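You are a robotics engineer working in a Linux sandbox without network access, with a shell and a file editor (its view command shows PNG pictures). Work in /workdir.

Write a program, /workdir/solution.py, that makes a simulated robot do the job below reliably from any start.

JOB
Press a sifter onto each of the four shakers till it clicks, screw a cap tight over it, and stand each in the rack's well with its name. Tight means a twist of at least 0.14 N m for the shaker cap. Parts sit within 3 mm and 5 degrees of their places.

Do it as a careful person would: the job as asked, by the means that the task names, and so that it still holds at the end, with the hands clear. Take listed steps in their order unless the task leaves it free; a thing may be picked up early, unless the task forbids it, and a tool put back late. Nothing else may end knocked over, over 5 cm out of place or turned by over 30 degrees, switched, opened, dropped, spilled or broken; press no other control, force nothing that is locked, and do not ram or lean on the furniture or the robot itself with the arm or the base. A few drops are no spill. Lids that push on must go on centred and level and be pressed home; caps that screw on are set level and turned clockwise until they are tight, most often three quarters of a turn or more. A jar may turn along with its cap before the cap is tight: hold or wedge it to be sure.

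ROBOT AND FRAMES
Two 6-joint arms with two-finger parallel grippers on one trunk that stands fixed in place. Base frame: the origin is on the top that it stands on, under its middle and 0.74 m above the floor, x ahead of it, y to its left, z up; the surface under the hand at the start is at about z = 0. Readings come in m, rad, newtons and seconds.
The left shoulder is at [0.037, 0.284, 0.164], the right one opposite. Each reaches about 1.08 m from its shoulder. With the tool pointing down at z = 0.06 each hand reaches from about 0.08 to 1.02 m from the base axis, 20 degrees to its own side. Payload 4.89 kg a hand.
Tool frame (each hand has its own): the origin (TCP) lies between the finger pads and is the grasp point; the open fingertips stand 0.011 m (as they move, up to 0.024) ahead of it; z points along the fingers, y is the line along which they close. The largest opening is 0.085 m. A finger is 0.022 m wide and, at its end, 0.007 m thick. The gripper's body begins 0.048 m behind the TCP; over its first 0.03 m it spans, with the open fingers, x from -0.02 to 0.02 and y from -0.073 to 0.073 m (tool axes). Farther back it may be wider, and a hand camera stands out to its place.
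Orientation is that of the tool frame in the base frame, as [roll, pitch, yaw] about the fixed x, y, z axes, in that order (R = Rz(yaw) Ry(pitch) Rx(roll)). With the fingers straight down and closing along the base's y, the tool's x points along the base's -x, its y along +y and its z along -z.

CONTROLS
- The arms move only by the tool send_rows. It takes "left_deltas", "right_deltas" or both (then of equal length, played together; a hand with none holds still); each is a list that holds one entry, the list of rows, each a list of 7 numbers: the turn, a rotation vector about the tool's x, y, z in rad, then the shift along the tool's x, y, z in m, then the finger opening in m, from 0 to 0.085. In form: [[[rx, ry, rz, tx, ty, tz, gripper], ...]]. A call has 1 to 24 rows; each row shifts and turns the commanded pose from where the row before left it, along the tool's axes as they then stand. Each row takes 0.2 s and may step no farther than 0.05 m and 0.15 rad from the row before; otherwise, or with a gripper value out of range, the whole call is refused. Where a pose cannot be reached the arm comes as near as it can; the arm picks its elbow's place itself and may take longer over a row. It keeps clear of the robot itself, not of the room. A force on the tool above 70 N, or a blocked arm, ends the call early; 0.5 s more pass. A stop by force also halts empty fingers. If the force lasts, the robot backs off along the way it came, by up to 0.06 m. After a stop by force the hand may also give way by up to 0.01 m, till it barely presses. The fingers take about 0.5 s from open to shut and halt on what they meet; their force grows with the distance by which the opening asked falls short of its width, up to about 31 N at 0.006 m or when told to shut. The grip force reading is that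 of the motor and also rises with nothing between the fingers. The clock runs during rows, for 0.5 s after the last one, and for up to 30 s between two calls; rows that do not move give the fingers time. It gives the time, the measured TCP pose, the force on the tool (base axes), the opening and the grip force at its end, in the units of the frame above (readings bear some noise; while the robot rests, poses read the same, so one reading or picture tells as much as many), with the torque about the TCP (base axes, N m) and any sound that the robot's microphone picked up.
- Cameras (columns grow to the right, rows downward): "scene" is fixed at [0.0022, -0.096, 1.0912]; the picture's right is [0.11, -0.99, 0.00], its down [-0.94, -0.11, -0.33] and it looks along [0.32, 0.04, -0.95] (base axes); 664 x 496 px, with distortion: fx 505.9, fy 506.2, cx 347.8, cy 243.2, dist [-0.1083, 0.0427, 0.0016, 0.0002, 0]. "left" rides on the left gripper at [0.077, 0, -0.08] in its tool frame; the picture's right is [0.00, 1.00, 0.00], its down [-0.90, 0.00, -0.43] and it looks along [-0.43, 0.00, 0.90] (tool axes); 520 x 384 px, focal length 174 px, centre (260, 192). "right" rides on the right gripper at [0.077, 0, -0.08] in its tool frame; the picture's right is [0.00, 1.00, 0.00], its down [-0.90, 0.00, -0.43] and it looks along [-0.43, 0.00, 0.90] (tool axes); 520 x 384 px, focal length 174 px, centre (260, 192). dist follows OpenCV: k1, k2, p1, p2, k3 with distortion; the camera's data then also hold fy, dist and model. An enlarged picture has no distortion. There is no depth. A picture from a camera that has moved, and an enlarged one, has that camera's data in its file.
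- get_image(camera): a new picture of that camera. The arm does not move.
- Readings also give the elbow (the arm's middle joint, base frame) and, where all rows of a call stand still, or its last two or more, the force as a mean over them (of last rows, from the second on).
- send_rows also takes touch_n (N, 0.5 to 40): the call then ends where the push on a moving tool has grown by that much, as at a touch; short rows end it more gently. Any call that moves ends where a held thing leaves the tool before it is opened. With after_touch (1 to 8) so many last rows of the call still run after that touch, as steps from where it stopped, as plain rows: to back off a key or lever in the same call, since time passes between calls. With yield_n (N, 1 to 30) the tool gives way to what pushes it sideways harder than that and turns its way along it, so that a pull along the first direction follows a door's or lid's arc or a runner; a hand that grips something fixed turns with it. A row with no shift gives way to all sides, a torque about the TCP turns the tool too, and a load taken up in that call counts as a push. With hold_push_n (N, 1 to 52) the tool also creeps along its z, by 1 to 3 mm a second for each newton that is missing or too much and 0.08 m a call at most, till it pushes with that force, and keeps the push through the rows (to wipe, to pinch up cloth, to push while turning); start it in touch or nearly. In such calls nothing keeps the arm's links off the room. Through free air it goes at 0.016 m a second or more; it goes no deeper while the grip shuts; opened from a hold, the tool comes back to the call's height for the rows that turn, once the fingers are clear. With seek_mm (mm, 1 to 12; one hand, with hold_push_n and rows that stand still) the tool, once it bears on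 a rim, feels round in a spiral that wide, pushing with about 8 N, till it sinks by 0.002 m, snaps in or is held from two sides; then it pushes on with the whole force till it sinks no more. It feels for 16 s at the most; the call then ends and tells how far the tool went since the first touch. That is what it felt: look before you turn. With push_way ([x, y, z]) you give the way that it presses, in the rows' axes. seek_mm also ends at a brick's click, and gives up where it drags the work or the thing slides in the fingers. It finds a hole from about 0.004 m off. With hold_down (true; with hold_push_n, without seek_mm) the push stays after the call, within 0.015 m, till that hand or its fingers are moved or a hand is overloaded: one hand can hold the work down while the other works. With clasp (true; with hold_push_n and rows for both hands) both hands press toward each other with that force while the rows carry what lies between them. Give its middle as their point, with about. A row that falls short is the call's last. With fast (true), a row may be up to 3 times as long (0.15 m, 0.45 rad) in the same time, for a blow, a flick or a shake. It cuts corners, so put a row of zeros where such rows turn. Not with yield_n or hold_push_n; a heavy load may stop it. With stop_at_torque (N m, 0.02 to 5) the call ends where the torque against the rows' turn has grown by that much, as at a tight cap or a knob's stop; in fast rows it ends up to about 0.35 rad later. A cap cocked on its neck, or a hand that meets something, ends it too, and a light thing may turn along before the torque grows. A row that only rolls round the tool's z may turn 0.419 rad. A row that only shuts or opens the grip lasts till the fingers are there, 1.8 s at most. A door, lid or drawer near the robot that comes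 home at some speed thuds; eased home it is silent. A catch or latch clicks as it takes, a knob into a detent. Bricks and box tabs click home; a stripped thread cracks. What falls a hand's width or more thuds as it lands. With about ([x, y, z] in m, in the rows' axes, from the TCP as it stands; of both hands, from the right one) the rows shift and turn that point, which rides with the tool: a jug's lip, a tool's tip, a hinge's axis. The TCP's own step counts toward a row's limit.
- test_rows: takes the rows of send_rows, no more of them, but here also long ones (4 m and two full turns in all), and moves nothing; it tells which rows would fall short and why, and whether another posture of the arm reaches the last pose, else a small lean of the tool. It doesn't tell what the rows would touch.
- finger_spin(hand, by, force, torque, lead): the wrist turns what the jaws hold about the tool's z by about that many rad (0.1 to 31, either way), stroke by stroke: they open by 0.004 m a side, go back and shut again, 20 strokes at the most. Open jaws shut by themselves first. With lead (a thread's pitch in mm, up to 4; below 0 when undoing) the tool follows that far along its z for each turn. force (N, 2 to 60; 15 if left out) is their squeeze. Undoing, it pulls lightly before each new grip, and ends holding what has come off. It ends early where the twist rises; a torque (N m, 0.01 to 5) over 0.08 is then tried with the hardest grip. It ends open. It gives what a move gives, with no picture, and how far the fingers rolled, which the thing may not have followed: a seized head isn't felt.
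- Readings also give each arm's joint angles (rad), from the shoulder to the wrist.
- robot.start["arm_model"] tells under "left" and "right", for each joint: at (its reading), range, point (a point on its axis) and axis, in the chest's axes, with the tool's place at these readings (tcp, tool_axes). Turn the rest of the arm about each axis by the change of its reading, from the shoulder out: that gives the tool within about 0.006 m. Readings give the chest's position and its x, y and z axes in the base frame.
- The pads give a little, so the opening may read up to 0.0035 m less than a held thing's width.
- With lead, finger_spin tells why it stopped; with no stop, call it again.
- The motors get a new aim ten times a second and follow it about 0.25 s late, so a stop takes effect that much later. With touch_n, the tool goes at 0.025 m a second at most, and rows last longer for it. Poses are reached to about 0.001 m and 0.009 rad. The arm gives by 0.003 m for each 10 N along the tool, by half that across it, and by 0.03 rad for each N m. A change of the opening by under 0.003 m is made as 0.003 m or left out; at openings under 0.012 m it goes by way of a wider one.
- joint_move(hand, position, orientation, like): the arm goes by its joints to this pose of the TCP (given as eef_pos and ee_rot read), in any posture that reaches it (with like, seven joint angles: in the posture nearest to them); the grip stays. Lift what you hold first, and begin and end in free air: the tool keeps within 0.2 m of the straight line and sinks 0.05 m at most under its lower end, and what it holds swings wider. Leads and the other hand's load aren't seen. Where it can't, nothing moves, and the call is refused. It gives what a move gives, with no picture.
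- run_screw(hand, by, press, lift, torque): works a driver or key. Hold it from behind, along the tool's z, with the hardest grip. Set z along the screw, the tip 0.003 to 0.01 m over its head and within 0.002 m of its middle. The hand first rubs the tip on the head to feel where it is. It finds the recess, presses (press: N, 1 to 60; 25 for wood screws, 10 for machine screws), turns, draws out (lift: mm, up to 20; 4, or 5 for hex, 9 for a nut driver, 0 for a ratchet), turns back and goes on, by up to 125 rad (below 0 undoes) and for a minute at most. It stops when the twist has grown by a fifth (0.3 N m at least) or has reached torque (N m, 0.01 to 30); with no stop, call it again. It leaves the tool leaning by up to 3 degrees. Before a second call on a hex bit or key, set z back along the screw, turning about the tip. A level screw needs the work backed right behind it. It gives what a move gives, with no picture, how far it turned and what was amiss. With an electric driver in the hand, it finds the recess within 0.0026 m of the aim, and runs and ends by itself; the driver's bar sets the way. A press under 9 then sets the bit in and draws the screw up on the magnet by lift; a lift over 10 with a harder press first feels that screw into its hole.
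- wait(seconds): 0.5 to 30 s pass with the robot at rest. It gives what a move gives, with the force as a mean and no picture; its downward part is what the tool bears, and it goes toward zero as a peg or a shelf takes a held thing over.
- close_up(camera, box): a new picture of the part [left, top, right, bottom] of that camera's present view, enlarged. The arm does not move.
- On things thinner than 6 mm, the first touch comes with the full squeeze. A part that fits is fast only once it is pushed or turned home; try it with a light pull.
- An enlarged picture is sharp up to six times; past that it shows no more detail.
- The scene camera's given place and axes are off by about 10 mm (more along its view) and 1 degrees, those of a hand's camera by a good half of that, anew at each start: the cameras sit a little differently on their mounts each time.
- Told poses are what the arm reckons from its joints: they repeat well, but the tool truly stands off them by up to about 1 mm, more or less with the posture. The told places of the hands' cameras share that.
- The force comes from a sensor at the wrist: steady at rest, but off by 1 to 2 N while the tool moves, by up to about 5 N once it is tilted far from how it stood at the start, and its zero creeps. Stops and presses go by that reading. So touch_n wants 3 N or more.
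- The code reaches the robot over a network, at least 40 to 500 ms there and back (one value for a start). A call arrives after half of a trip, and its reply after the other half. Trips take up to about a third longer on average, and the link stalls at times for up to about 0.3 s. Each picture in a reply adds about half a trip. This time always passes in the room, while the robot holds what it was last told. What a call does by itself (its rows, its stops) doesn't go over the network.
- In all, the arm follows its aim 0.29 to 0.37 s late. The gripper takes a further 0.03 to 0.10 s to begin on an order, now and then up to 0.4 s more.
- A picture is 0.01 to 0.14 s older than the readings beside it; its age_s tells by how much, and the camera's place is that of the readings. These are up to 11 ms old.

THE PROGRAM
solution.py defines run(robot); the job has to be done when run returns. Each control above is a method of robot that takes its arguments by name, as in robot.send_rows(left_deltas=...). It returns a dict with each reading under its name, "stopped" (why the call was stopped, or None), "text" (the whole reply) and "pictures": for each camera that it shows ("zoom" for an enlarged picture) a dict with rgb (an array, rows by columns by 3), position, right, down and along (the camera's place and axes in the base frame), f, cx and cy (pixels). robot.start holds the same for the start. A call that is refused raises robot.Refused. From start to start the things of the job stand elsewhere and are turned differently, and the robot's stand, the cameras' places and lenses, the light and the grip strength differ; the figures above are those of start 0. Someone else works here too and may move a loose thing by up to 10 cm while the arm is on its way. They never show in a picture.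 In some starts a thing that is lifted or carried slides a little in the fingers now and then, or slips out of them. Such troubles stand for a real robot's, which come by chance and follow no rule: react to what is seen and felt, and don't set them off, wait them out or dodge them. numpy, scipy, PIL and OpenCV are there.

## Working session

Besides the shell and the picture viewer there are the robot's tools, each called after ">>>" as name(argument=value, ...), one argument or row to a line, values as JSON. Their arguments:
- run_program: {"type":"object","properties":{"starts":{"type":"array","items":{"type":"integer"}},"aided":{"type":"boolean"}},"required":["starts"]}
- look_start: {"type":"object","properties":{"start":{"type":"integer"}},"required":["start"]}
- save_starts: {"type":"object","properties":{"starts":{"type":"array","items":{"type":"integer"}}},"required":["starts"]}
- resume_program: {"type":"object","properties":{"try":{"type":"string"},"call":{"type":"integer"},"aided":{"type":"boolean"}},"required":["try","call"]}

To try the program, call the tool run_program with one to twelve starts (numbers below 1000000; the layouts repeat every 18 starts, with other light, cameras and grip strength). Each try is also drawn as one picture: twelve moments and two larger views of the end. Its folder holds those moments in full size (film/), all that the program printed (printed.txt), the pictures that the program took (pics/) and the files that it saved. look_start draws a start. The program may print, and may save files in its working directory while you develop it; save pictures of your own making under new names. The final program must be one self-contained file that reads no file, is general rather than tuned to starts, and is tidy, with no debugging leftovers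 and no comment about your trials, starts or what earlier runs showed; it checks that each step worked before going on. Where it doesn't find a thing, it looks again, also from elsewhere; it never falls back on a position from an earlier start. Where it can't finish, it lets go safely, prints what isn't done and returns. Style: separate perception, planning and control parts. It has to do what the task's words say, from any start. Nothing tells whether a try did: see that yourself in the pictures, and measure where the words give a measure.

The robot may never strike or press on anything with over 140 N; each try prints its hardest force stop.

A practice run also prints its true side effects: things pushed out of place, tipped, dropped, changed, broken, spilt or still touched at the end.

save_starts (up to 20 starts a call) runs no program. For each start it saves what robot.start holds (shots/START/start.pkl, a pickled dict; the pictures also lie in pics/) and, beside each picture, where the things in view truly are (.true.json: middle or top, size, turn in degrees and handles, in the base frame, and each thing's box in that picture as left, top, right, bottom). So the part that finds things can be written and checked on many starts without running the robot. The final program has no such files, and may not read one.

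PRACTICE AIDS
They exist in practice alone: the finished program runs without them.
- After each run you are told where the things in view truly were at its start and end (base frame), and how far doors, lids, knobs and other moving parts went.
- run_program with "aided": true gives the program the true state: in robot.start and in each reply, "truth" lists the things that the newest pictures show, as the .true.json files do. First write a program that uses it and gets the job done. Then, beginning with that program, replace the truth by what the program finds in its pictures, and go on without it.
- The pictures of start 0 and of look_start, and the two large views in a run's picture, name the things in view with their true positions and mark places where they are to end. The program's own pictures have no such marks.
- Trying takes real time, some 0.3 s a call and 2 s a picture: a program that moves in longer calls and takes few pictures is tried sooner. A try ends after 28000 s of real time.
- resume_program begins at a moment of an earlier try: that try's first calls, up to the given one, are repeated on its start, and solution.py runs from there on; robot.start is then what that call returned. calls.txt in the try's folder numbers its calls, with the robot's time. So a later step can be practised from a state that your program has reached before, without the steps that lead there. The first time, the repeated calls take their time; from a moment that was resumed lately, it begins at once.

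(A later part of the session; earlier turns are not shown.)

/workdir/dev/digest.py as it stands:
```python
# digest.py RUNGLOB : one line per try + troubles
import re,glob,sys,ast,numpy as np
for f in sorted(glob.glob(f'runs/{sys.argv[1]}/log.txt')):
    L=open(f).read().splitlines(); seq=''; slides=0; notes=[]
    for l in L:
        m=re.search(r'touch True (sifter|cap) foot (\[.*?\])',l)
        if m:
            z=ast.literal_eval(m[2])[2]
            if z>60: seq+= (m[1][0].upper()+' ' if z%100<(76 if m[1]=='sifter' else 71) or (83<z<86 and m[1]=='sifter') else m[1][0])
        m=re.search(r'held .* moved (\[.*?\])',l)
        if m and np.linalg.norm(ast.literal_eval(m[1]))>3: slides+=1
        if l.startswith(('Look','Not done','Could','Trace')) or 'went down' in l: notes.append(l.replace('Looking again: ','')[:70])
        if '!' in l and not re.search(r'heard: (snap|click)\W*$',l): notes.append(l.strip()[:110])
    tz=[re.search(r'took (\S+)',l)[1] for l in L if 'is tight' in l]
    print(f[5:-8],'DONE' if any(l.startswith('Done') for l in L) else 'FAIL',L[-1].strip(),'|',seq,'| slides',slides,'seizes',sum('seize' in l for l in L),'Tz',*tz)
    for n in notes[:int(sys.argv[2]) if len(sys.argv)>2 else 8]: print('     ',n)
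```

>>> run_program(
  starts=[51,52,53,44,49,36,37,38,57,40,43,45],
  aided=true,
)

```text
start 51: the program ran to its end; ended at 1185 s after 517 calls; force stops 0; side effects: none; picture: runs/023_start51/film.png
truly, at the start (base frame, m): shaker rack middle [0.337, 0.046, 0.014], turned -93.0 degrees; salt shaker middle [0.198, -0.344, 0.05], turned 134.0 degrees; pepper shaker middle [0.445, 0.1, 0.04], turned 165.0 degrees; garlic shaker middle [0.278, -0.311, 0.05], turned 110.0 degrees; sifter middle [0.136, -0.049, 0.005], turned 45.0 degrees; shaker cap middle [0.32, -0.164, 0.022], turned -20.0 degrees; sifter middle [0.429, 0.494, 0.013], turned -83.0 degrees; shaker cap middle [0.233, 0.332, 0.022], turned 105.0 degrees; sifter middle [0.451, -0.115, 0.015], turned -170.0 degrees; shaker cap middle [0.477, -0.308, 0.022], turned 15.0 degrees; sifter middle [0.431, 0.254, 0.015], turned 55.0 degrees; shaker cap middle [0.359, 0.434, 0.022], turned -5.0 degrees; leaflet middle [0.617, 0.036, 0.133], turned -90.0 degrees; green board middle [0.337, -0.245, 0.005], turned -84.0 degrees; green board middle [0.367, 0.378, 0.005], turned -112.0 degrees
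truly, at the end (base frame, m): shaker rack middle [0.337, 0.046, 0.014], turned -93.0 degrees; salt shaker middle [0.351, 0.141, 0.048], turned 147.0 degrees; pepper shaker middle [0.348, 0.077, 0.048], turned 97.0 degrees; garlic shaker middle [0.345, 0.013, 0.048], turned 104.0 degrees; cayenne shaker middle [0.342, -0.05, 0.048], turned 86.0 degrees; shaker cap middle [0.345, 0.013, 0.082], turned -122.0 degrees; sifter middle [0.348, 0.077, 0.085], turned 137.0 degrees; shaker cap middle [0.348, 0.077, 0.082], turned -120.0 degrees; sifter middle [0.342, -0.05, 0.085], turned 125.0 degrees; shaker cap middle [0.342, -0.05, 0.082], turned 138.0 degrees; sifter middle [0.351, 0.141, 0.085], turned -38.0 degrees; shaker cap middle [0.351, 0.141, 0.082], turned 9.0 degrees; green board middle [0.367, 0.378, 0.005], turned -112.0 degrees; green board middle [0.337, -0.245, 0.005], turned -84.0 degrees
The salt shaker's cap is tight: it took 0.20 N m or more.
The garlic shaker's cap is tight: it took 0.20 N m or more.
The cayenne shaker's cap is tight: it took 0.20 N m or more.
The pepper shaker's cap is tight: it took 0.20 N m or more.
Done: all four shakers have their sifters, are capped tight and stand in their wells.

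start 52: the program ran to its end; ended at 1185 s after 557 calls; force stops 0; side effects: none; picture: runs/023_start52/film.png
truly, at the start (base frame, m): shaker rack middle [0.341, -0.109, 0.014], turned -93.0 degrees; salt shaker middle [0.464, -0.508, 0.05], turned 131.0 degrees; pepper shaker middle [0.43, 0.118, 0.05], turned 55.0 degrees; garlic shaker middle [0.278, -0.515, 0.05], turned -33.0 degrees; cayenne shaker middle [0.296, 0.146, 0.05], turned -104.0 degrees; sifter middle [0.456, -0.374, 0.015], turned 119.0 degrees; shaker cap middle [0.374, -0.569, 0.02], turned 66.0 degrees; sifter middle [0.151, 0.268, 0.005], turned -178.0 degrees; shaker cap middle [0.46, -0.028, 0.012], turned -57.0 degrees; sifter middle [0.442, -0.21, 0.005], turned 21.0 degrees; shaker cap middle [0.266, -0.584, 0.022], turned -92.0 degrees; sifter middle [0.401, 0.378, 0.005], turned 95.0 degrees; shaker cap middle [0.206, -0.06, 0.012], turned -146.0 degrees; leaflet middle [0.607, -0.089, 0.133], turned -89.0 degrees; green board middle [0.358, 0.216, 0.005], turned -101.0 degrees
truly, at the end (base frame, m): shaker rack middle [0.342, -0.111, 0.014], turned -93.0 degrees; salt shaker middle [0.358, -0.017, 0.048], turned 136.0 degrees; pepper shaker middle [0.354, -0.08, 0.048], turned -38.0 degrees; garlic shaker middle [0.35, -0.144, 0.048], turned -16.0 degrees; cayenne shaker middle [0.345, -0.207, 0.048], turned -157.0 degrees; sifter middle [0.358, -0.017, 0.085], turned 96.0 degrees; shaker cap middle [0.358, -0.017, 0.082], turned 172.0 degrees; shaker cap middle [0.345, -0.207, 0.082], turned 69.0 degrees; sifter middle [0.35, -0.144, 0.085], turned -17.0 degrees; shaker cap middle [0.354, -0.08, 0.082], turned 89.0 degrees; sifter middle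 [0.354, -0.08, 0.085], turned -30.0 degrees; shaker cap middle [0.35, -0.144, 0.082], turned -83.0 degrees; green board middle [0.337, -0.442, 0.005], turned -67.0 degrees; green board middle [0.358, 0.216, 0.005], turned -101.0 degrees; leaflet middle [0.607, -0.089, 0.133], turned -89.0 degrees
The garlic shaker's cap is tight: it took 0.20 N m or more.
The salt shaker's cap is tight: it took 0.20 N m or more.
The pepper shaker's cap is tight: it took 0.20 N m or more.
The cayenne shaker's cap is tight: it took 0.20 N m or more.
Done: all four shakers have their sifters, are capped tight and stand in their wells.

start 53: the program ran to its end; ended at 1273 s after 581 calls; force stops 0; side effects: none; picture: runs/023_start53/film.png
truly, at the start (base frame, m): shaker rack middle [0.356, -0.091, 0.014], turned -89.0 degrees; salt shaker middle [0.441, -0.328, 0.05], turned 99.0 degrees; pepper shaker middle [0.46, 0.316, 0.05], turned 128.0 degrees; garlic shaker middle [0.182, -0.264, 0.04], turned -27.0 degrees; cayenne shaker middle [0.288, 0.204, 0.05], turned -177.0 degrees; sifter middle [0.532, -0.434, 0.012], turned 82.0 degrees; shaker cap middle [0.458, -0.447, 0.022], turned 66.0 degrees; sifter middle [0.13, 0.305, 0.005], turned 42.0 degrees; shaker cap middle [0.252, -0.026, 0.012], turned -23.0 degrees; sifter middle [0.448, -0.244, 0.013], turned -19.0 degrees; shaker cap middle [0.219, -0.106, 0.012], turned -26.0 degrees; sifter middle [0.261, 0.438, 0.013], turned 96.0 degrees; shaker cap middle [0.281, 0.363, 0.022], turned 33.0 degrees; leaflet middle [0.609, -0.035, 0.133], turned -90.0 degrees; green board middle [0.361, -0.4, 0.005], turned -76.0 degrees
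truly, at the end (base frame, m): shaker rack middle [0.356, -0.091, 0.014], turned -89.0 degrees; salt shaker middle [0.365, 0.004, 0.048], turned 73.0 degrees; pepper shaker middle [0.366, -0.06, 0.048], turned -9.0 degrees; garlic shaker middle [0.366, -0.123, 0.048], turned -50.0 degrees; cayenne shaker middle [0.368, -0.187, 0.048], turned 68.0 degrees; sifter middle [0.368, -0.187, 0.085], turned 37.0 degrees; shaker cap middle [0.366, -0.06, 0.082], turned -134.0 degrees; shaker cap middle [0.365, 0.004, 0.082], turned -44.0 degrees; sifter middle [0.365, 0.004, 0.085], turned -66.0 degrees; shaker cap middle [0.368, -0.187, 0.082], turned 29.0 degrees; shaker cap middle [0.366, -0.123, 0.082], turned -50.0 degrees; green board middle [0.361, -0.4, 0.005], turned -76.0 degrees; green board middle [0.329, 0.266, 0.005], turned -114.0 degrees
The cayenne shaker's cap is tight: it took 0.20 N m or more.
The salt shaker's cap is tight: it took 0.20 N m or more.
The pepper shaker's cap is tight: it took 0.20 N m or more.
The garlic shaker's cap is tight: it took 0.20 N m or more.
Done: all four shakers have their sifters, are capped tight and stand in their wells.

start 44: the program ran to its end; ended at 1073 s after 556 calls; force stops 0; side effects: none; picture: runs/023_start44/film.png
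truly, at the start (base frame, m): shaker rack middle [0.374, 0.048, 0.014], turned -84.0 degrees; salt shaker middle [0.398, -0.313, 0.05], turned -15.0 degrees; pepper shaker middle [0.434, 0.331, 0.05], turned 16.0 degrees; garlic shaker middle [0.163, -0.19, 0.05], turned -150.0 degrees; cayenne shaker middle [0.182, 0.258, 0.05], turned 77.0 degrees; sifter middle [0.269, -0.416, 0.015], turned 20.0 degrees; shaker cap middle [0.379, -0.208, 0.022], turned 4.0 degrees; sifter middle [0.225, 0.099, 0.005], turned 66.0 degrees; sifter middle [0.333, -0.396, 0.015], turned -158.0 degrees; shaker cap middle [0.262, 0.004, 0.012], turned 19.0 degrees; sifter middle [0.51, 0.423, 0.012], turned -157.0 degrees; shaker cap middle [0.385, 0.461, 0.022], turned -46.0 degrees; leaflet middle [0.614, 0.022, 0.133], turned -89.0 degrees; green board middle [0.342, 0.358, 0.005], turned -98.0 degrees; green board middle [0.339, -0.27, 0.005], turned -75.0 degrees
truly, at the end (base frame, m): shaker rack middle [0.374, 0.048, 0.014], turned -84.0 degrees; salt shaker middle [0.374, 0.144, 0.048], turned -6.0 degrees; pepper shaker middle [0.38, 0.08, 0.048], turned -121.0 degrees; garlic shaker middle [0.387, 0.017, 0.048], turned -169.0 degrees; cayenne shaker middle [0.393, -0.047, 0.048], turned -35.0 degrees; shaker cap middle [0.38, 0.08, 0.082], turned 116.0 degrees; shaker cap middle [0.387, 0.017, 0.082], turned -127.0 degrees; shaker cap middle [0.374, 0.144, 0.082], turned 165.0 degrees; sifter middle [0.374, 0.144, 0.085], turned 113.0 degrees; shaker cap middle [0.393, -0.047, 0.082], turned -17.0 degrees; green board middle [0.342, 0.358, 0.005], turned -98.0 degrees; green board middle [0.339, -0.27, 0.005], turned -75.0 degrees
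The cayenne shaker's cap is tight: it took 0.20 N m or more.
The salt shaker's cap is tight: it took 0.20 N m or more.
The pepper shaker's cap is tight: it took 0.20 N m or more.
The garlic shaker's cap is tight: it took 0.20 N m or more.
Done: all four shakers have their sifters, are capped tight and stand in their wells.

start 49: the program ran to its end; ended at 1890 s after 983 calls; force stops 0; side effects: none; picture: runs/023_start49/film.png
truly, at the start (base frame, m): shaker rack middle [0.259, 0.074, 0.014], turned -79.0 degrees; salt shaker middle [0.238, -0.427, 0.022], turned 177.0 degrees; pepper shaker middle [0.389, 0.164, 0.04], turned 153.0 degrees; garlic shaker middle [0.271, -0.148, 0.05], turned 15.0 degrees; cayenne shaker middle [0.502, 0.422, 0.04], turned 140.0 degrees; sifter middle [0.006, 0.108, 0.005], turned -178.0 degrees; shaker cap middle [0.374, -0.195, 0.022], turned 166.0 degrees; shaker cap middle [0.403, 0.301, 0.022], turned -159.0 degrees; sifter middle [0.366, -0.333, 0.015], turned -58.0 degrees; shaker cap middle [0.403, 0.032, 0.012], turned -38.0 degrees; sifter middle [0.235, 0.564, 0.012], turned -177.0 degrees; shaker cap middle [0.218, 0.378, 0.022], turned -16.0 degrees; leaflet middle [0.564, 0.118, 0.133], turned -92.0 degrees; green board middle [0.292, -0.245, 0.005], turned -94.0 degrees; green board middle [0.32, 0.414, 0.005], turned -99.0 degrees
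truly, at the end (base frame, m): shaker rack middle [0.26, 0.074, 0.014], turned -79.0 degrees; salt shaker middle [0.252, 0.169, 0.048], turned 46.0 degrees; pepper shaker middle [0.264, 0.107, 0.048], turned 69.0 degrees; garlic shaker middle [0.104, -0.066, 0.022], turned -38.0 degrees; cayenne shaker middle [0.675, 0.437, 0.022], turned 168.0 degrees; shaker cap middle [0.252, 0.169, 0.082], turned 32.0 degrees; sifter middle [0.074, 0.296, 0.005], turned 166.0 degrees; shaker cap middle [0.264, 0.107, 0.082], turned -84.0 degrees; sifter middle [0.081, -0.095, 0.022], turned -38.0 degrees; shaker cap middle [0.403, 0.032, 0.012], turned -38.0 degrees; shaker cap middle [0.218, 0.378, 0.022], turned -16.0 degrees; green board middle [0.32, 0.414, 0.005], turned -99.0 degrees; leaflet middle [0.564, 0.118, 0.133], turned -92.0 degrees; green board middle [0.292, -0.245, 0.005], turned -94.0 degrees
Looking again: the garlic shaker is not where it was.
Looking again: the garlic shaker is not where it was.
Looking again: the garlic shaker slipped out of the right hand.
Looking again: the cayenne shaker slipped out of the left hand.
The pepper shaker's cap is tight: it took 0.20 N m or more.
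The salt shaker's cap is tight: it took 0.20 N m or more.
Looking again: no hand can get at the cayenne shaker.
Looking again: no hand can get at the cayenne shaker.
Looking again: no hand can get at the garlic shaker.
Looking again: no hand can get at the garlic shaker.
Looking again: no hand can get at the garlic shaker.
Looking again: no hand can get at the cayenne shaker.
Looking again: no hand can get at the cayenne shaker.
Looking again: no hand can get at the cayenne shaker.
Looking again: no hand can get at the garlic shaker.
Looking again: no hand can get at the garlic shaker.
Not done: the garlic shaker: its cap is not on, its cap is not tight.
Not done: the cayenne shaker: its sifter is not on, its cap is not on, its cap is not tight.

start 36: the program ran to its end; ended at 1130 s after 557 calls; force stops 0; side effects: none; picture: runs/023_start36/film.png
truly, at the start (base frame, m): shaker rack middle [0.314, 0.03, 0.014], turned -88.0 degrees; salt shaker middle [0.452, -0.231, 0.05], turned 118.0 degrees; pepper shaker middle [0.125, 0.095, 0.04], turned -64.0 degrees; garlic shaker middle [0.255, -0.169, 0.05], turned 84.0 degrees; cayenne shaker middle [0.315, 0.48, 0.04], turned 171.0 degrees; sifter middle [0.433, -0.356, 0.015], turned 116.0 degrees; shaker cap middle [0.27, -0.405, 0.022], turned 106.0 degrees; sifter middle [0.198, -0.054, 0.005], turned 135.0 degrees; shaker cap middle [0.198, 0.282, 0.022], turned 30.0 degrees; sifter middle [0.214, 0.077, 0.005], turned -118.0 degrees; shaker cap middle [0.135, -0.21, 0.016], turned -64.0 degrees; sifter middle [0.441, 0.387, 0.015], turned 45.0 degrees; shaker cap middle [0.227, 0.375, 0.022], turned -51.0 degrees; leaflet middle [0.555, 0.04, 0.133], turned -90.0 degrees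; green board middle [0.322, -0.274, 0.005], turned -80.0 degrees; green board middle [0.302, 0.333, 0.005], turned -96.0 degrees
truly, at the end (base frame, m): shaker rack middle [0.314, 0.03, 0.014], turned -88.0 degrees; salt shaker middle [0.32, 0.126, 0.048], turned 121.0 degrees; pepper shaker middle [0.322, 0.063, 0.048], turned -134.0 degrees; garlic shaker middle [0.324, -0.002, 0.048], turned 66.0 degrees; cayenne shaker middle [0.327, -0.065, 0.048], turned -15.0 degrees; shaker cap middle [0.327, -0.065, 0.082], turned -128.0 degrees; shaker cap middle [0.324, -0.002, 0.082], turned 151.0 degrees; shaker cap middle [0.322, 0.063, 0.082], turned 24.0 degrees; sifter middle [0.32, 0.126, 0.085], turned -69.0 degrees; shaker cap middle [0.32, 0.126, 0.082], turned -156.0 degrees; green board middle [0.302, 0.333, 0.005], turned -96.0 degrees; green board middle [0.322, -0.274, 0.005], turned -80.0 degrees; leaflet middle [0.555, 0.04, 0.133], turned -90.0 degrees
The cayenne shaker's cap is tight: it took 0.20 N m or more.
The pepper shaker's cap is tight: it took 0.20 N m or more.
The garlic shaker's cap is tight: it took 0.20 N m or more.
The salt shaker's cap is tight: it took 0.20 N m or more.
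Done: all four shakers have their sifters, are capped tight and stand in their wells.

start 37: the program ran to its end; ended at 1528 s after 750 calls; force stops 0; side effects: none; picture: runs/023_start37/film.png
truly, at the start (base frame, m): shaker rack middle [0.324, -0.051, 0.014], turned -86.0 degrees; salt shaker middle [0.195, -0.258, 0.05], turned -114.0 degrees; pepper shaker middle [0.19, 0.33, 0.022], turned -107.0 degrees; garlic shaker middle [0.201, -0.117, 0.04], turned -147.0 degrees; sifter middle [0.199, -0.476, 0.015], turned -127.0 degrees; shaker cap middle [0.401, -0.279, 0.022], turned 12.0 degrees; sifter middle [0.327, 0.159, 0.015], turned 29.0 degrees; shaker cap middle [0.454, -0.012, 0.012], turned 142.0 degrees; sifter middle [0.593, -0.34, 0.005], turned 72.0 degrees; shaker cap middle [0.313, -0.254, 0.022], turned 146.0 degrees; sifter middle [0.189, 0.14, 0.005], turned 53.0 degrees; shaker cap middle [0.202, 0.232, 0.017], turned -32.0 degrees; leaflet middle [0.611, -0.057, 0.133], turned -90.0 degrees; green board middle [0.329, -0.356, 0.005], turned -82.0 degrees; green board middle [0.388, 0.269, 0.005], turned -108.0 degrees
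truly, at the end (base frame, m): shaker rack middle [0.324, -0.051, 0.014], turned -86.0 degrees; salt shaker middle [0.327, 0.045, 0.048], turned 166.0 degrees; pepper shaker middle [0.331, -0.019, 0.048], turned 90.0 degrees; garlic shaker middle [0.336, -0.083, 0.048], turned -135.0 degrees; cayenne shaker middle [0.341, -0.147, 0.048], turned -56.0 degrees; shaker cap middle [0.327, 0.045, 0.082], turned 100.0 degrees; shaker cap middle [0.331, -0.019, 0.082], turned 174.0 degrees; shaker cap middle [0.336, -0.083, 0.082], turned -2.0 degrees; shaker cap middle [0.341, -0.147, 0.082], turned 7.0 degrees; green board middle [0.329, -0.356, 0.005], turned -82.0 degrees; green board middle [0.388, 0.269, 0.005], turned -108.0 degrees; leaflet middle [0.611, -0.057, 0.133], turned -90.0 degrees
Looking again: the garlic shaker slipped out of the right hand.
Looking again: the garlic shaker slipped out of the left hand.
The garlic shaker's cap is tight: it took 0.20 N m or more.
The salt shaker's cap is tight: it took 0.20 N m or more.
The pepper shaker's cap is tight: it took 0.20 N m or more.
Looking again: the left hand missed the cap.
The cayenne shaker's cap is tight: it took 0.20 N m or more.
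Done: all four shakers have their sifters, are capped tight and stand in their wells.

start 38: the program ran to its end; ended at 1313 s after 686 calls; force stops 0; side effects: none; picture: runs/023_start38/film.png
truly, at the start (base frame, m): shaker rack middle [0.345, -0.065, 0.014], turned -90.0 degrees; salt shaker middle [0.19, -0.296, 0.05], turned 12.0 degrees; pepper shaker middle [0.57, 0.267, 0.022], turned 85.0 degrees; garlic shaker middle [0.461, -0.125, 0.04], turned 148.0 degrees; cayenne shaker middle [0.415, 0.334, 0.05], turned -110.0 degrees; sifter middle [0.277, -0.346, 0.015], turned 44.0 degrees; shaker cap middle [0.458, -0.408, 0.022], turned 172.0 degrees; sifter middle [0.231, 0.006, 0.005], turned -106.0 degrees; shaker cap middle [0.234, 0.159, 0.022], turned -73.0 degrees; sifter middle [0.398, -0.3, 0.015], turned -82.0 degrees; shaker cap middle [0.229, -0.506, 0.018], turned -36.0 degrees; sifter middle [0.324, 0.328, 0.015], turned 121.0 degrees; shaker cap middle [0.167, 0.304, 0.012], turned -37.0 degrees; leaflet middle [0.608, -0.058, 0.133], turned -91.0 degrees; green board middle [0.349, -0.36, 0.005], turned -81.0 degrees; green board middle [0.351, 0.265, 0.005], turned -98.0 degrees
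truly, at the end (base frame, m): shaker rack middle [0.345, -0.065, 0.014], turned -90.0 degrees; salt shaker middle [0.353, 0.03, 0.048], turned -6.0 degrees; pepper shaker middle [0.355, -0.033, 0.048], turned -138.0 degrees; garlic shaker middle [0.355, -0.097, 0.048], turned 106.0 degrees; cayenne shaker middle [0.355, -0.162, 0.048], turned 78.0 degrees; sifter middle [0.355, -0.033, 0.085], turned 18.0 degrees; shaker cap middle [0.355, -0.162, 0.082], turned -53.0 degrees; shaker cap middle [0.353, 0.03, 0.082], turned 9.0 degrees; sifter middle [0.355, -0.097, 0.085], turned -109.0 degrees; shaker cap middle [0.355, -0.097, 0.082], turned 125.0 degrees; sifter middle [0.353, 0.03, 0.085], turned -16.0 degrees; shaker cap middle [0.355, -0.033, 0.082], turned -65.0 degrees; green board middle [0.349, -0.36, 0.005], turned -81.0 degrees; green board middle [0.351, 0.265, 0.005], turned -98.0 degrees; leaflet middle [0.608, -0.058, 0.133], turned -91.0 degrees
The salt shaker's cap is tight: it took 0.20 N m or more.
The cayenne shaker's cap is tight: it took 0.20 N m or more.
The garlic shaker's cap is tight: it took 0.20 N m or more.
The pepper shaker's cap is tight: it took 0.20 N m or more.
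Done: all four shakers have their sifters, are capped tight and stand in their wells.

start 57: the program ran to its end; ended at 1489 s after 734 calls; force stops 0; side effects: none; picture: runs/023_start57/film.png
truly, at the start (base frame, m): shaker rack middle [0.35, 0.04, 0.014], turned -90.0 degrees; salt shaker middle [0.468, -0.314, 0.05], turned 46.0 degrees; pepper shaker middle [0.427, 0.324, 0.05], turned 101.0 degrees; garlic shaker middle [0.28, -0.427, 0.05], turned -64.0 degrees; cayenne shaker middle [0.181, 0.249, 0.04], turned 173.0 degrees; sifter middle [0.233, 0.001, 0.005], turned 18.0 degrees; shaker cap middle [0.379, -0.179, 0.022], turned -118.0 degrees; sifter middle [0.462, 0.105, 0.005], turned -89.0 degrees; shaker cap middle [0.506, 0.415, 0.022], turned -41.0 degrees; sifter middle [0.447, -0.074, 0.005], turned -108.0 degrees; shaker cap middle [0.247, -0.286, 0.022], turned 56.0 degrees; sifter middle [0.256, 0.49, 0.015], turned -174.0 degrees; shaker cap middle [0.313, 0.515, 0.017], turned 82.0 degrees; leaflet middle [0.607, 0.071, 0.133], turned -87.0 degrees; green board middle [0.369, -0.278, 0.005], turned -70.0 degrees; green board middle [0.348, 0.353, 0.005], turned -109.0 degrees
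truly, at the end (base frame, m): shaker rack middle [0.35, 0.04, 0.014], turned -90.0 degrees; salt shaker middle [0.359, 0.135, 0.048], turned 48.0 degrees; pepper shaker middle [0.359, 0.071, 0.048], turned 3.0 degrees; garlic shaker middle [0.36, 0.008, 0.048], turned -42.0 degrees; cayenne shaker middle [0.36, -0.057, 0.048], turned 73.0 degrees; shaker cap middle [0.36, -0.057, 0.082], turned 4.0 degrees; sifter middle [0.359, 0.135, 0.085], turned -177.0 degrees; shaker cap middle [0.36, 0.008, 0.082], turned -141.0 degrees; sifter middle [0.36, -0.057, 0.085], turned 173.0 degrees; shaker cap middle [0.359, 0.135, 0.082], turned 0.0 degrees; shaker cap middle [0.359, 0.071, 0.082], turned 150.0 degrees; green board middle [0.348, 0.353, 0.005], turned -109.0 degrees; green board middle [0.369, -0.278, 0.005], turned -70.0 degrees; leaflet middle [0.607, 0.071, 0.133], turned -87.0 degrees
The pepper shaker's cap is tight: it took 0.20 N m or more.
Looking again: the sifter is not where it was.
The salt shaker's cap is tight: it took 0.20 N m or more.
The cayenne shaker's cap is tight: it took 0.20 N m or more.
The garlic shaker's cap is tight: it took 0.20 N m or more.
Done: all four shakers have their sifters, are capped tight and stand in their wells.

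start 40: the program ran to its end; ended at 1080 s after 560 calls; force stops 0; side effects: none; picture: runs/023_start40/film.png
truly, at the start (base frame, m): shaker rack middle [0.322, 0.001, 0.014], turned -93.0 degrees; salt shaker middle [0.229, -0.386, 0.05], turned -174.0 degrees; pepper shaker middle [0.223, 0.302, 0.05], turned 80.0 degrees; garlic shaker middle [0.299, -0.234, 0.05], turned -100.0 degrees; cayenne shaker middle [0.462, 0.182, 0.04], turned -127.0 degrees; sifter middle [0.461, -0.396, 0.015], turned -69.0 degrees; shaker cap middle [0.506, -0.387, 0.018], turned 68.0 degrees; sifter middle [0.214, 0.381, 0.011], turned 99.0 degrees; shaker cap middle [0.163, 0.125, 0.012], turned 172.0 degrees; sifter middle [0.234, -0.202, 0.015], turned 82.0 degrees; shaker cap middle [0.441, -0.011, 0.012], turned 136.0 degrees; sifter middle [0.533, 0.335, 0.014], turned 26.0 degrees; shaker cap middle [0.534, 0.386, 0.022], turned 138.0 degrees; leaflet middle [0.605, 0.04, 0.133], turned -90.0 degrees; green board middle [0.339, -0.286, 0.005], turned -86.0 degrees; green board middle [0.382, 0.368, 0.005], turned -108.0 degrees
truly, at the end (base frame, m): shaker rack middle [0.322, 0.001, 0.014], turned -93.0 degrees; salt shaker middle [0.337, 0.095, 0.048], turned -156.0 degrees; pepper shaker middle [0.334, 0.033, 0.048], turned -10.0 degrees; garlic shaker middle [0.331, -0.032, 0.048], turned 176.0 degrees; cayenne shaker middle [0.327, -0.095, 0.048], turned 142.0 degrees; shaker cap middle [0.331, -0.032, 0.082], turned 151.0 degrees; shaker cap middle [0.337, 0.095, 0.082], turned -57.0 degrees; shaker cap middle [0.327, -0.095, 0.082], turned 16.0 degrees; sifter middle [0.334, 0.033, 0.085], turned -139.0 degrees; shaker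 cap middle [0.334, 0.033, 0.082], turned -27.0 degrees; green board middle [0.382, 0.368, 0.005], turned -108.0 degrees; green board middle [0.339, -0.286, 0.005], turned -86.0 degrees
Looking again: the right hand missed the sifter.
The salt shaker's cap is tight: it took 0.20 N m or more.
The garlic shaker's cap is tight: it took 0.20 N m or more.
The pepper shaker's cap is tight: it took 0.20 N m or more.
The cayenne shaker's cap is tight: it took 0.20 N m or more.
Done: all four shakers have their sifters, are capped tight and stand in their wells.

start 43: the program ran to its end; ended at 1936 s after 1091 calls; force stops 0; side effects: none; picture: runs/023_start43/film.png
truly, at the start (base frame, m): shaker rack middle [0.352, 0.022, 0.014], turned -86.0 degrees; salt shaker middle [0.51, -0.295, 0.05], turned 1.0 degrees; pepper shaker middle [0.525, 0.404, 0.05], turned 120.0 degrees; garlic shaker middle [0.538, -0.259, 0.04], turned -99.0 degrees; cayenne shaker middle [0.449, 0.098, 0.04], turned -166.0 degrees; sifter middle [0.456, -0.135, 0.015], turned -136.0 degrees; shaker cap middle [0.29, -0.373, 0.022], turned -20.0 degrees; sifter middle [0.121, 0.229, 0.005], turned -93.0 degrees; shaker cap middle [0.253, 0.052, 0.012], turned 162.0 degrees; sifter middle [0.444, -0.243, 0.015], turned -102.0 degrees; shaker cap middle [0.242, -0.039, 0.012], turned 41.0 degrees; sifter middle [0.408, 0.504, 0.005], turned 85.0 degrees; shaker cap middle [0.229, 0.324, 0.022], turned 55.0 degrees; leaflet middle [0.609, 0.008, 0.133], turned -88.0 degrees; green board middle [0.358, -0.273, 0.005], turned -83.0 degrees
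truly, at the end (base frame, m): shaker rack middle [0.352, 0.022, 0.014], turned -86.0 degrees; salt shaker middle [0.355, 0.118, 0.048], turned 30.0 degrees; pepper shaker middle [0.727, 0.361, 0.022], turned -2.0 degrees; garlic shaker middle [0.364, -0.009, 0.048], turned -107.0 degrees; cayenne shaker middle [0.368, -0.074, 0.048], turned 128.0 degrees; sifter middle [0.364, -0.009, 0.085], turned -161.0 degrees; shaker cap middle [0.29, -0.373, 0.022], turned -20.0 degrees; sifter middle [0.121, 0.229, 0.005], turned -93.0 degrees; shaker cap middle [0.355, 0.118, 0.082], turned -55.0 degrees; sifter middle [0.368, -0.074, 0.085], turned -128.0 degrees; shaker cap middle [0.368, -0.074, 0.082], turned 122.0 degrees; sifter middle [0.355, 0.118, 0.085], turned -34.0 degrees; shaker cap middle [0.364, -0.009, 0.082], turned 149.0 degrees; green board middle [0.369, 0.338, 0.005], turned -103.0 degrees; green board middle [0.358, -0.273, 0.005], turned -83.0 degrees
Looking again: the pepper shaker slipped out of the left hand.
Looking again: the left hand missed the sifter.
The salt shaker's cap is tight: it took 0.20 N m or more.
The cayenne shaker's cap is tight: it took 0.20 N m or more.
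The garlic shaker's cap is tight: it took 0.20 N m or more.
Looking again: no hand can get at the pepper shaker.
Looking again: no hand can get at the pepper shaker.
Looking again: no hand can get at the pepper shaker.
Looking again: no hand can get at the pepper shaker.
Looking again: no hand can get at the pepper shaker.
Looking again: no hand can get at the pepper shaker.
Looking again: no hand can get at the pepper shaker.
Looking again: no hand can get at the pepper shaker.
Looking again: no hand can get at the pepper shaker.
Looking again: no hand can get at the pepper shaker.
Looking again: no hand can get at the pepper shaker.
Looking again: no hand can get at the pepper shaker.
Not done: the pepper shaker: its sifter is not on, its cap is not on, its cap is not tight.

start 45: the program ran to its end; ended at 1054 s after 523 calls; force stops 0; side effects: none; picture: runs/023_start45/film.png
truly, at the start (base frame, m): shaker rack middle [0.37, -0.037, 0.014], turned -76.0 degrees; salt shaker middle [0.435, -0.288, 0.05], turned -114.0 degrees; pepper shaker middle [0.232, -0.113, 0.04], turned 139.0 degrees; cayenne shaker middle [0.463, 0.214, 0.05], turned -82.0 degrees; sifter middle [0.36, -0.47, 0.015], turned -84.0 degrees; shaker cap middle [0.249, -0.263, 0.012], turned 161.0 degrees; sifter middle [0.525, 0.32, 0.012], turned 85.0 degrees; shaker cap middle [0.427, 0.323, 0.022], turned 136.0 degrees; shaker cap middle [0.545, -0.338, 0.012], turned 35.0 degrees; sifter middle [0.153, 0.147, 0.005], turned -30.0 degrees; shaker cap middle [0.266, 0.439, 0.017], turned -136.0 degrees; leaflet middle [0.604, -0.046, 0.133], turned -91.0 degrees; green board middle [0.372, -0.387, 0.005], turned -75.0 degrees; green board middle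 [0.356, 0.276, 0.005], turned -100.0 degrees
truly, at the end (base frame, m): shaker rack middle [0.37, -0.037, 0.014], turned -76.0 degrees; salt shaker middle [0.356, 0.058, 0.048], turned -110.0 degrees; pepper shaker middle [0.371, -0.004, 0.048], turned 90.0 degrees; garlic shaker middle [0.387, -0.066, 0.048], turned 7.0 degrees; cayenne shaker middle [0.402, -0.127, 0.048], turned 166.0 degrees; shaker cap middle [0.387, -0.066, 0.082], turned 20.0 degrees; sifter middle [0.402, -0.127, 0.085], turned -27.0 degrees; shaker cap middle [0.356, 0.058, 0.082], turned -132.0 degrees; shaker cap middle [0.371, -0.004, 0.082], turned 176.0 degrees; shaker cap middle [0.402, -0.127, 0.082], turned 72.0 degrees; green board middle [0.372, -0.387, 0.005], turned -75.0 degrees; green board middle [0.356, 0.276, 0.005], turned -100.0 degrees
The salt shaker's cap is tight: it took 0.20 N m or more.
The cayenne shaker's cap is tight: it took 0.20 N m or more.
The pepper shaker's cap is tight: it took 0.20 N m or more.
The garlic shaker's cap is tight: it took 0.20 N m or more.
Done: all four shakers have their sifters, are capped tight and stand in their wells.
```

```bash
cd /workdir; python3 dev/digest.py '023*' 7 | cut -c1-170; for s in 49 37 43; do echo "--- $s"; grep -B5 "slipped out" runs/023_start$s/log.txt | cut -c1-190; done
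```

```text
023_start36 DONE [557 t1130] end pics 107 cpu 119 | S C S cC S C S C  | slides 0 seizes 23 Tz 0.20 0.20 0.20 0.20
023_start37 DONE [750 t1528] end pics 172 cpu 185 | S C S C S cC S C  | slides 2 seizes 29 Tz 0.20 0.20 0.20 0.20
      [128 t275] ! stopped in row 5 (right hand): the held thing left the tool; the commanded pose is now the measur
      the garlic shaker slipped out of the right hand.
      [184 t378] ! stopped in row 5 (left hand): the held thing left the tool; the commanded pose is now the measure
      the garlic shaker slipped out of the left hand.
      the left hand missed the cap.
023_start38 DONE [686 t1313] end pics 122 cpu 122 | S C S C sssS C S ccccccccccC  | slides 3 seizes 22 Tz 0.20 0.20 0.20 0.20
023_start40 DONE [560 t1080] end pics 122 cpu 138 | S C S cS C S C  | slides 0 seizes 22 Tz 0.20 0.20 0.20 0.20
      the right hand missed the sifter.
023_start43 FAIL [1091 t1936] end pics 450 cpu 550 | S C sS C S C  | slides 0 seizes 17 Tz 0.20 0.20 0.20
      [60 t119] ! stopped in row 5 (left hand): the held thing left the tool; the commanded pose is now the measured
      the pepper shaker slipped out of the left hand.
      the left hand missed the sifter.
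      no hand can get at the pepper shaker.
      no hand can get at the pepper shaker.
      no hand can get at the pepper shaker.
      no hand can get at the pepper shaker.
023_start44 DONE [556 t1073] end pics 105 cpu 118 | S C S C S C S C  | slides 0 seizes 22 Tz 0.20 0.20 0.20 0.20
023_start45 DONE [523 t1054] end pics 105 cpu 124 | S C S C S C sS C  | slides 0 seizes 22 Tz 0.20 0.20 0.20 0.20
023_start49 FAIL [983 t1890] end pics 402 cpu 581 | S S C S C  | slides 1 seizes 15 Tz 0.20 0.20
      the garlic shaker is not where it was.
      the garlic shaker is not where it was.
      [187 t350] ! stopped in row 5 (right hand): the held thing left the tool; the commanded pose is now the measur
      the garlic shaker slipped out of the right hand.
      [255 t485] ! stopped in row 5 (left hand): the held thing left the tool; the commanded pose is now the measure
      the cayenne shaker slipped out of the left hand.
      no hand can get at the cayenne shaker.
023_start51 DONE [517 t1184] end pics 103 cpu 114 | S C S C sS cC S C  | slides 0 seizes 21 Tz 0.20 0.20 0.20 0.20
023_start52 DONE [557 t1185] end pics 110 cpu 127 | S C S cC S cS C  | slides 2 seizes 23 Tz 0.20 0.20 0.20 0.20
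023_start53 DONE [581 t1273] end pics 108 cpu 131 | scS C S C S C  | slides 1 seizes 23 Tz 0.20 0.20 0.20 0.20
023_start57 DONE Done: all four shakers have their sifters, are capped tight and stand in their wells. | S C S C S C S C  | slides 1 seizes 31 Tz 0.20 0.20 0.20 0.20
      the sifter is not where it was.
--- 49
  [176 t327] touch True cap foot [149.6, 75.2, 0.6] F [0.0, -0.7, 1.0]
  [178 t330] == assemble garlic shaker
  [180 t338] sees garlic shaker s0.54 [145.2, -17.5, 40.0] shift 0.8 err [0.2, 0.5, 0.0] tilt 0.0/0
  [186 t349] seize right garlic shaker gap 0.0441 gf 28.4 lean 0.01
  [187 t350] ! stopped in row 5 (right hand): the held thing left the tool; the commanded pose is now the measured one
Looking again: the garlic shaker slipped out of the right hand.
--
  [246 t439] survey True T 30 boards 2 table 0.68 0.73 salL(0.238,-0.427) garL(0.104,-0.066) cay(0.503,0.422) pep(0.390,0.164) cap(0.218,0.378) cap(0.403,0.301) cap(0.403,0.032) cap(0.150,0.
  [246 t439] == assemble cayenne shaker
  [248 t471] sees cayenne shaker s0.48 [502.5, 422.0, 40.0] shift 0.4 err [0.5, -0.0, 0.0] tilt 0.0/0
  [254 t483] seize left cayenne shaker gap 0.0437 gf 29.1 lean 0.00
  [255 t485] ! stopped in row 5 (left hand): the held thing left the tool; the commanded pose is now the measured one
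Looking again: the cayenne shaker slipped out of the left hand.
--- 37
  [117 t244] touch True cap foot [209.8, 0.6, 68.3] F [-0.3, 0.3, 1.2]
  [119 t253] screw 5.81 stop False wound 2.85 top [210.1, 1.4, 88.8] F [0.4, 1.2, 5.3] Tz 0.02
  [125 t264] seize right cap gap 0.0445 gf 29.4 lean 0.00
  [127 t273] screw 5.70 stop False wound 2.85 top [210.5, 2.1, 86.2] F [-2.1, 1.1, 7.7] Tz 0.03
  [128 t275] ! stopped in row 5 (right hand): the held thing left the tool; the commanded pose is now the measured one
Looking again: the garlic shaker slipped out of the right hand.
--
  [169 t345] held garlic shaker s0.65 at [0.1, -0.0, 9.4] moved [0.1, -0.1, -0.2] lean [54.6, -0.1] err [-0.8, -0.2, 0.6] tilt 89.5/90
  [172 t356] touch True garlic shaker foot [219.4, 19.4, 23.4] F [-0.3, 0.5, 0.2]
  [176 t362] sees garlic shaker s0.55 [179.4, 26.3, 22.3] shift 3.8 err [-0.6, 0.3, 0.3] tilt 89.9/90
  [183 t376] seize left garlic shaker gap 0.0437 gf 29.6 lean 1.05
  [184 t378] ! stopped in row 5 (left hand): the held thing left the tool; the commanded pose is now the measured one
Looking again: the garlic shaker slipped out of the left hand.
--- 43
  [53 t86] survey True  16 boards 2 table 0.72 0.68 cay(0.449,0.098) pep(0.526,0.405) gar(0.539,-0.260) sal(0.511,-0.296) cap(0.229,0.324) cap(0.243,-0.040) cap(0.254,0.051) cap(0.291,-0.373
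  [53 t86] == assemble pepper shaker
  [56 t110] sees pepper shaker s0.52 [525.2, 404.0, 50.0] shift 1.2 err [0.2, 0.0, 0.0] tilt 0.0/0
  [59 t118] seize left pepper shaker gap 0.0439 gf 39.5 lean 0.00
  [60 t119] ! stopped in row 5 (left hand): the held thing left the tool; the commanded pose is now the measured one
Looking again: the pepper shaker slipped out of the left hand.
```

```bash
cd /workdir; for p in "49 186" "49 254" "37 127" "37 183" "43 59"; do set -- $p; grep "^$2 \|^$(($2+1)) " runs/023_start$1/moves.txt | cut -c1-220; echo; done; grep -n "sees garlic\|not where\|survey" runs/023_start49/log.txt | head -9 | cut -c1-330; grep -A42 "set_on\|start_cap" runs/023_start38/log.txt | tail -44 | grep "touch\|sees\|held cap.*moved.*[2-9]\.[0-9]\]" | cut -c1-150; ls runs/023_start43/film | head -20
```

```text
186 348.8 right 1 sum [0.0, 0.0, 0.0, 0.0, 0.0, 0.0] 0.0 {} -> [0.1459, -0.0179, 0.0552] [3.14, 0.007, -0.784] [-1.1, -1.1, 2.8] [0.04, -0.09, 0.01] 0.0441
187 350.4 right 5 sum [0.0, -0.0, 0.0, -0.0008, 0.0002, -0.11] 0.0 {} -> [0.1451, -0.0172, 0.165] [-3.14, -0.003, -0.784] [-0.2, -0.4, 0.2] [0.05, -0.04, 0.0] 0.0

254 482.9 left 1 sum [0.0, 0.0, 0.0, 0.0, 0.0, 0.0] 0.0 {} -> [0.5027, 0.4217, 0.0557] [-3.138, 0.004, 3.142] [-1.0, 0.2, 2.8] [-0.04, -0.01, 0.0] 0.0437
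255 484.6 left 5 sum [-0.0, 0.0, 0.0, -0.0004, -0.0004, -0.11] 0.0 {} -> [0.5026, 0.4214, 0.1651] [-3.138, 0.002, 3.142] [0.2, 0.7, -0.7] [-0.09, -0.01, 0.0] 0.0

127 273.1 right 15 sum [0.0043, 0.0, 2.1911, 0.0, 0.0, 0.0] 0.0 {'about': [-0.00012186796982662553, 0.0, 0.00360691463969191], 'hold_push_n': 8} -> [0.2105, 0.0022, 0.0898] [-3.14, 0.002, 1.218] [-2.1, 1.1, 7.7] [-0.12, 
128 275.1 right 5 sum [-0.0, -0.0, -0.0, -0.0002, -0.0002, -0.11] 0.0 {} -> [0.2098, 0.0014, 0.1969] [3.14, 0.002, 1.216] [-0.2, 0.1, 0.2] [-0.03, -0.03, 0.0] 0.0

183 375.9 left 1 sum [0.0, 0.0, 0.0, 0.0, 0.0, 0.0] 0.0 {} -> [0.1746, 0.0295, 0.0301] [-2.916, 0.511, 2.999] [0.1, 0.0, -0.3] [-0.02, -0.06, -0.02] 0.0437
184 377.6 left 5 sum [0.0, -0.0, 0.0, -0.0538, -0.0215, -0.0935] 0.0 {} -> [0.1749, 0.0296, 0.1403] [-2.915, 0.513, 2.998] [0.3, 1.1, -0.8] [-0.18, -0.04, -0.1] 0.002

59 117.5 left 1 sum [0.0, 0.0, 0.0, 0.0, 0.0, 0.0] 0.0 {} -> [0.5249, 0.4041, 0.0648] [3.142, -0.003, 3.14] [-0.7, 0.5, 0.4] [-0.1, -0.11, 0.01] 0.0439
60 119.2 left 5 sum [0.0, 0.0, -0.0, 0.0003, -0.0, -0.1] 0.0 {} -> [0.5246, 0.4037, 0.164] [3.141, 0.0, 3.14] [0.1, 0.9, 0.1] [-0.13, 0.02, -0.02] 0.0004

4:  [52 t88] survey True  16 boards 2 table 0.68 0.73 cay(0.503,0.423) salL(0.238,-0.427) pep(0.390,0.164) gar(0.271,-0.149) cap(0.403,0.302) cap(0.374,-0.195) cap(0.218,0.378) cap(0.403,0.032) sif(0.367,-0.334) sif(0.074,0.296) sif(0.006,0.108) sif(0.235,0.564) cpu 22
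6:  [54 t113] sees garlic shaker s0.04 None
7:Looking again: the garlic shaker is not where it was.
9:  [79 t139] survey True  16 boards 2 table 0.68 0.73 salL(0.238,-0.427) cay(0.503,0.423) pep(0.390,0.164) gar(0.225,-0.234) cap(0.403,0.301) cap(0.374,-0.195) cap(0.219,0.378) cap(0.403,0.032) sif(0.367,-0.334) sif(0.006,0.108) sif(0.074,0.296) sif(0.236,0.564) cpu 40
11:  [81 t158] sees garlic shaker s0.45 [225.1, -232.0, 50.0] shift 1.5 err [0.1, 1.0, 0.0] tilt 0.0/0
19:  [109 t209] sees garlic shaker s0.46 [164.8, -30.2, 40.0] shift 0.2 err [0.8, 0.8, 0.0] tilt 0.0/0
29:  [141 t265] sees garlic shaker s0.13 None
30:Looking again: the garlic shaker is not where it was.
32:  [171 t303] survey True  16 boards 2 table 0.68 0.73 salL(0.238,-0.427) cay(0.503,0.423) pep(0.390,0.164) gar(0.146,-0.018) cap(0.403,0.301) cap(0.218,0.378) cap(0.403,0.032) sif(0.006,0.108) sif(0.074,0.296) sif(0.236,0.564) cpu 67
  [463 t942] sees cap s0.53 [167.0, 304.1, 11.5] shift 0.8 err [-0.0, 0.1, -0.5] tilt 0.0/0
  [477 t979] touch True cap foot [149.8, -75.4, 1.4] F [0.8, 0.1, -0.4]
  [481 t985] sees cap s0.56 [149.2, -75.9, 11.5] shift 1.1 err [0.2, 0.1, -0.5] tilt 0.0/0
  [493 t1013] sees pepper shaker s0.27 [222.3, -3.1, 40.0] shift 3.6 err [9.3, -0.1, -0.0] tilt 0.0/0
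  [500 t1025] touch True cap foot [222.1, -2.8, 82.3] F [0.2, -0.1, -0.1]
  [513 t1043] touch True cap foot [222.7, -2.4, 82.5] F [0.0, 0.4, 0.0]
  [524 t1058] touch True cap foot [221.7, -2.3, 82.4] F [0.5, 0.2, 0.2]
  [534 t1072] touch True cap foot [221.5, -1.5, 82.4] F [0.4, -0.1, 0.2]
  [545 t1087] touch True cap foot [220.5, -2.0, 82.4] F [0.7, -0.2, 0.2]
  [554 t1099] touch True cap foot [219.8, -2.2, 82.2] F [0.8, -0.2, 0.0]
  [564 t1113] touch True cap foot [219.4, -1.7, 82.2] F [0.9, 0.5, -0.3]
  [577 t1131] touch True cap foot [218.2, -2.2, 82.4] F [0.6, 0.4, -0.2]
  [589 t1148] touch True cap foot [218.5, -2.3, 82.3] F [0.3, 0.5, -0.2]
  [598 t1160] touch True cap foot [218.8, -1.8, 82.1] F [0.8, 0.3, -0.5]
  [608 t1173] sees pepper shaker s0.49 [213.4, -4.1, 40.0] shift 8.9 err [0.4, -0.1, 0.0] tilt 0.0/0
00_0s.png
01_40s.png
02_116s.png
03_177s.png
04_273s.png
05_449s.png
06_619s.png
07_950s.png
08_1117s.png
09_1315s.png
10_1673s.png
11_1936s.png
```

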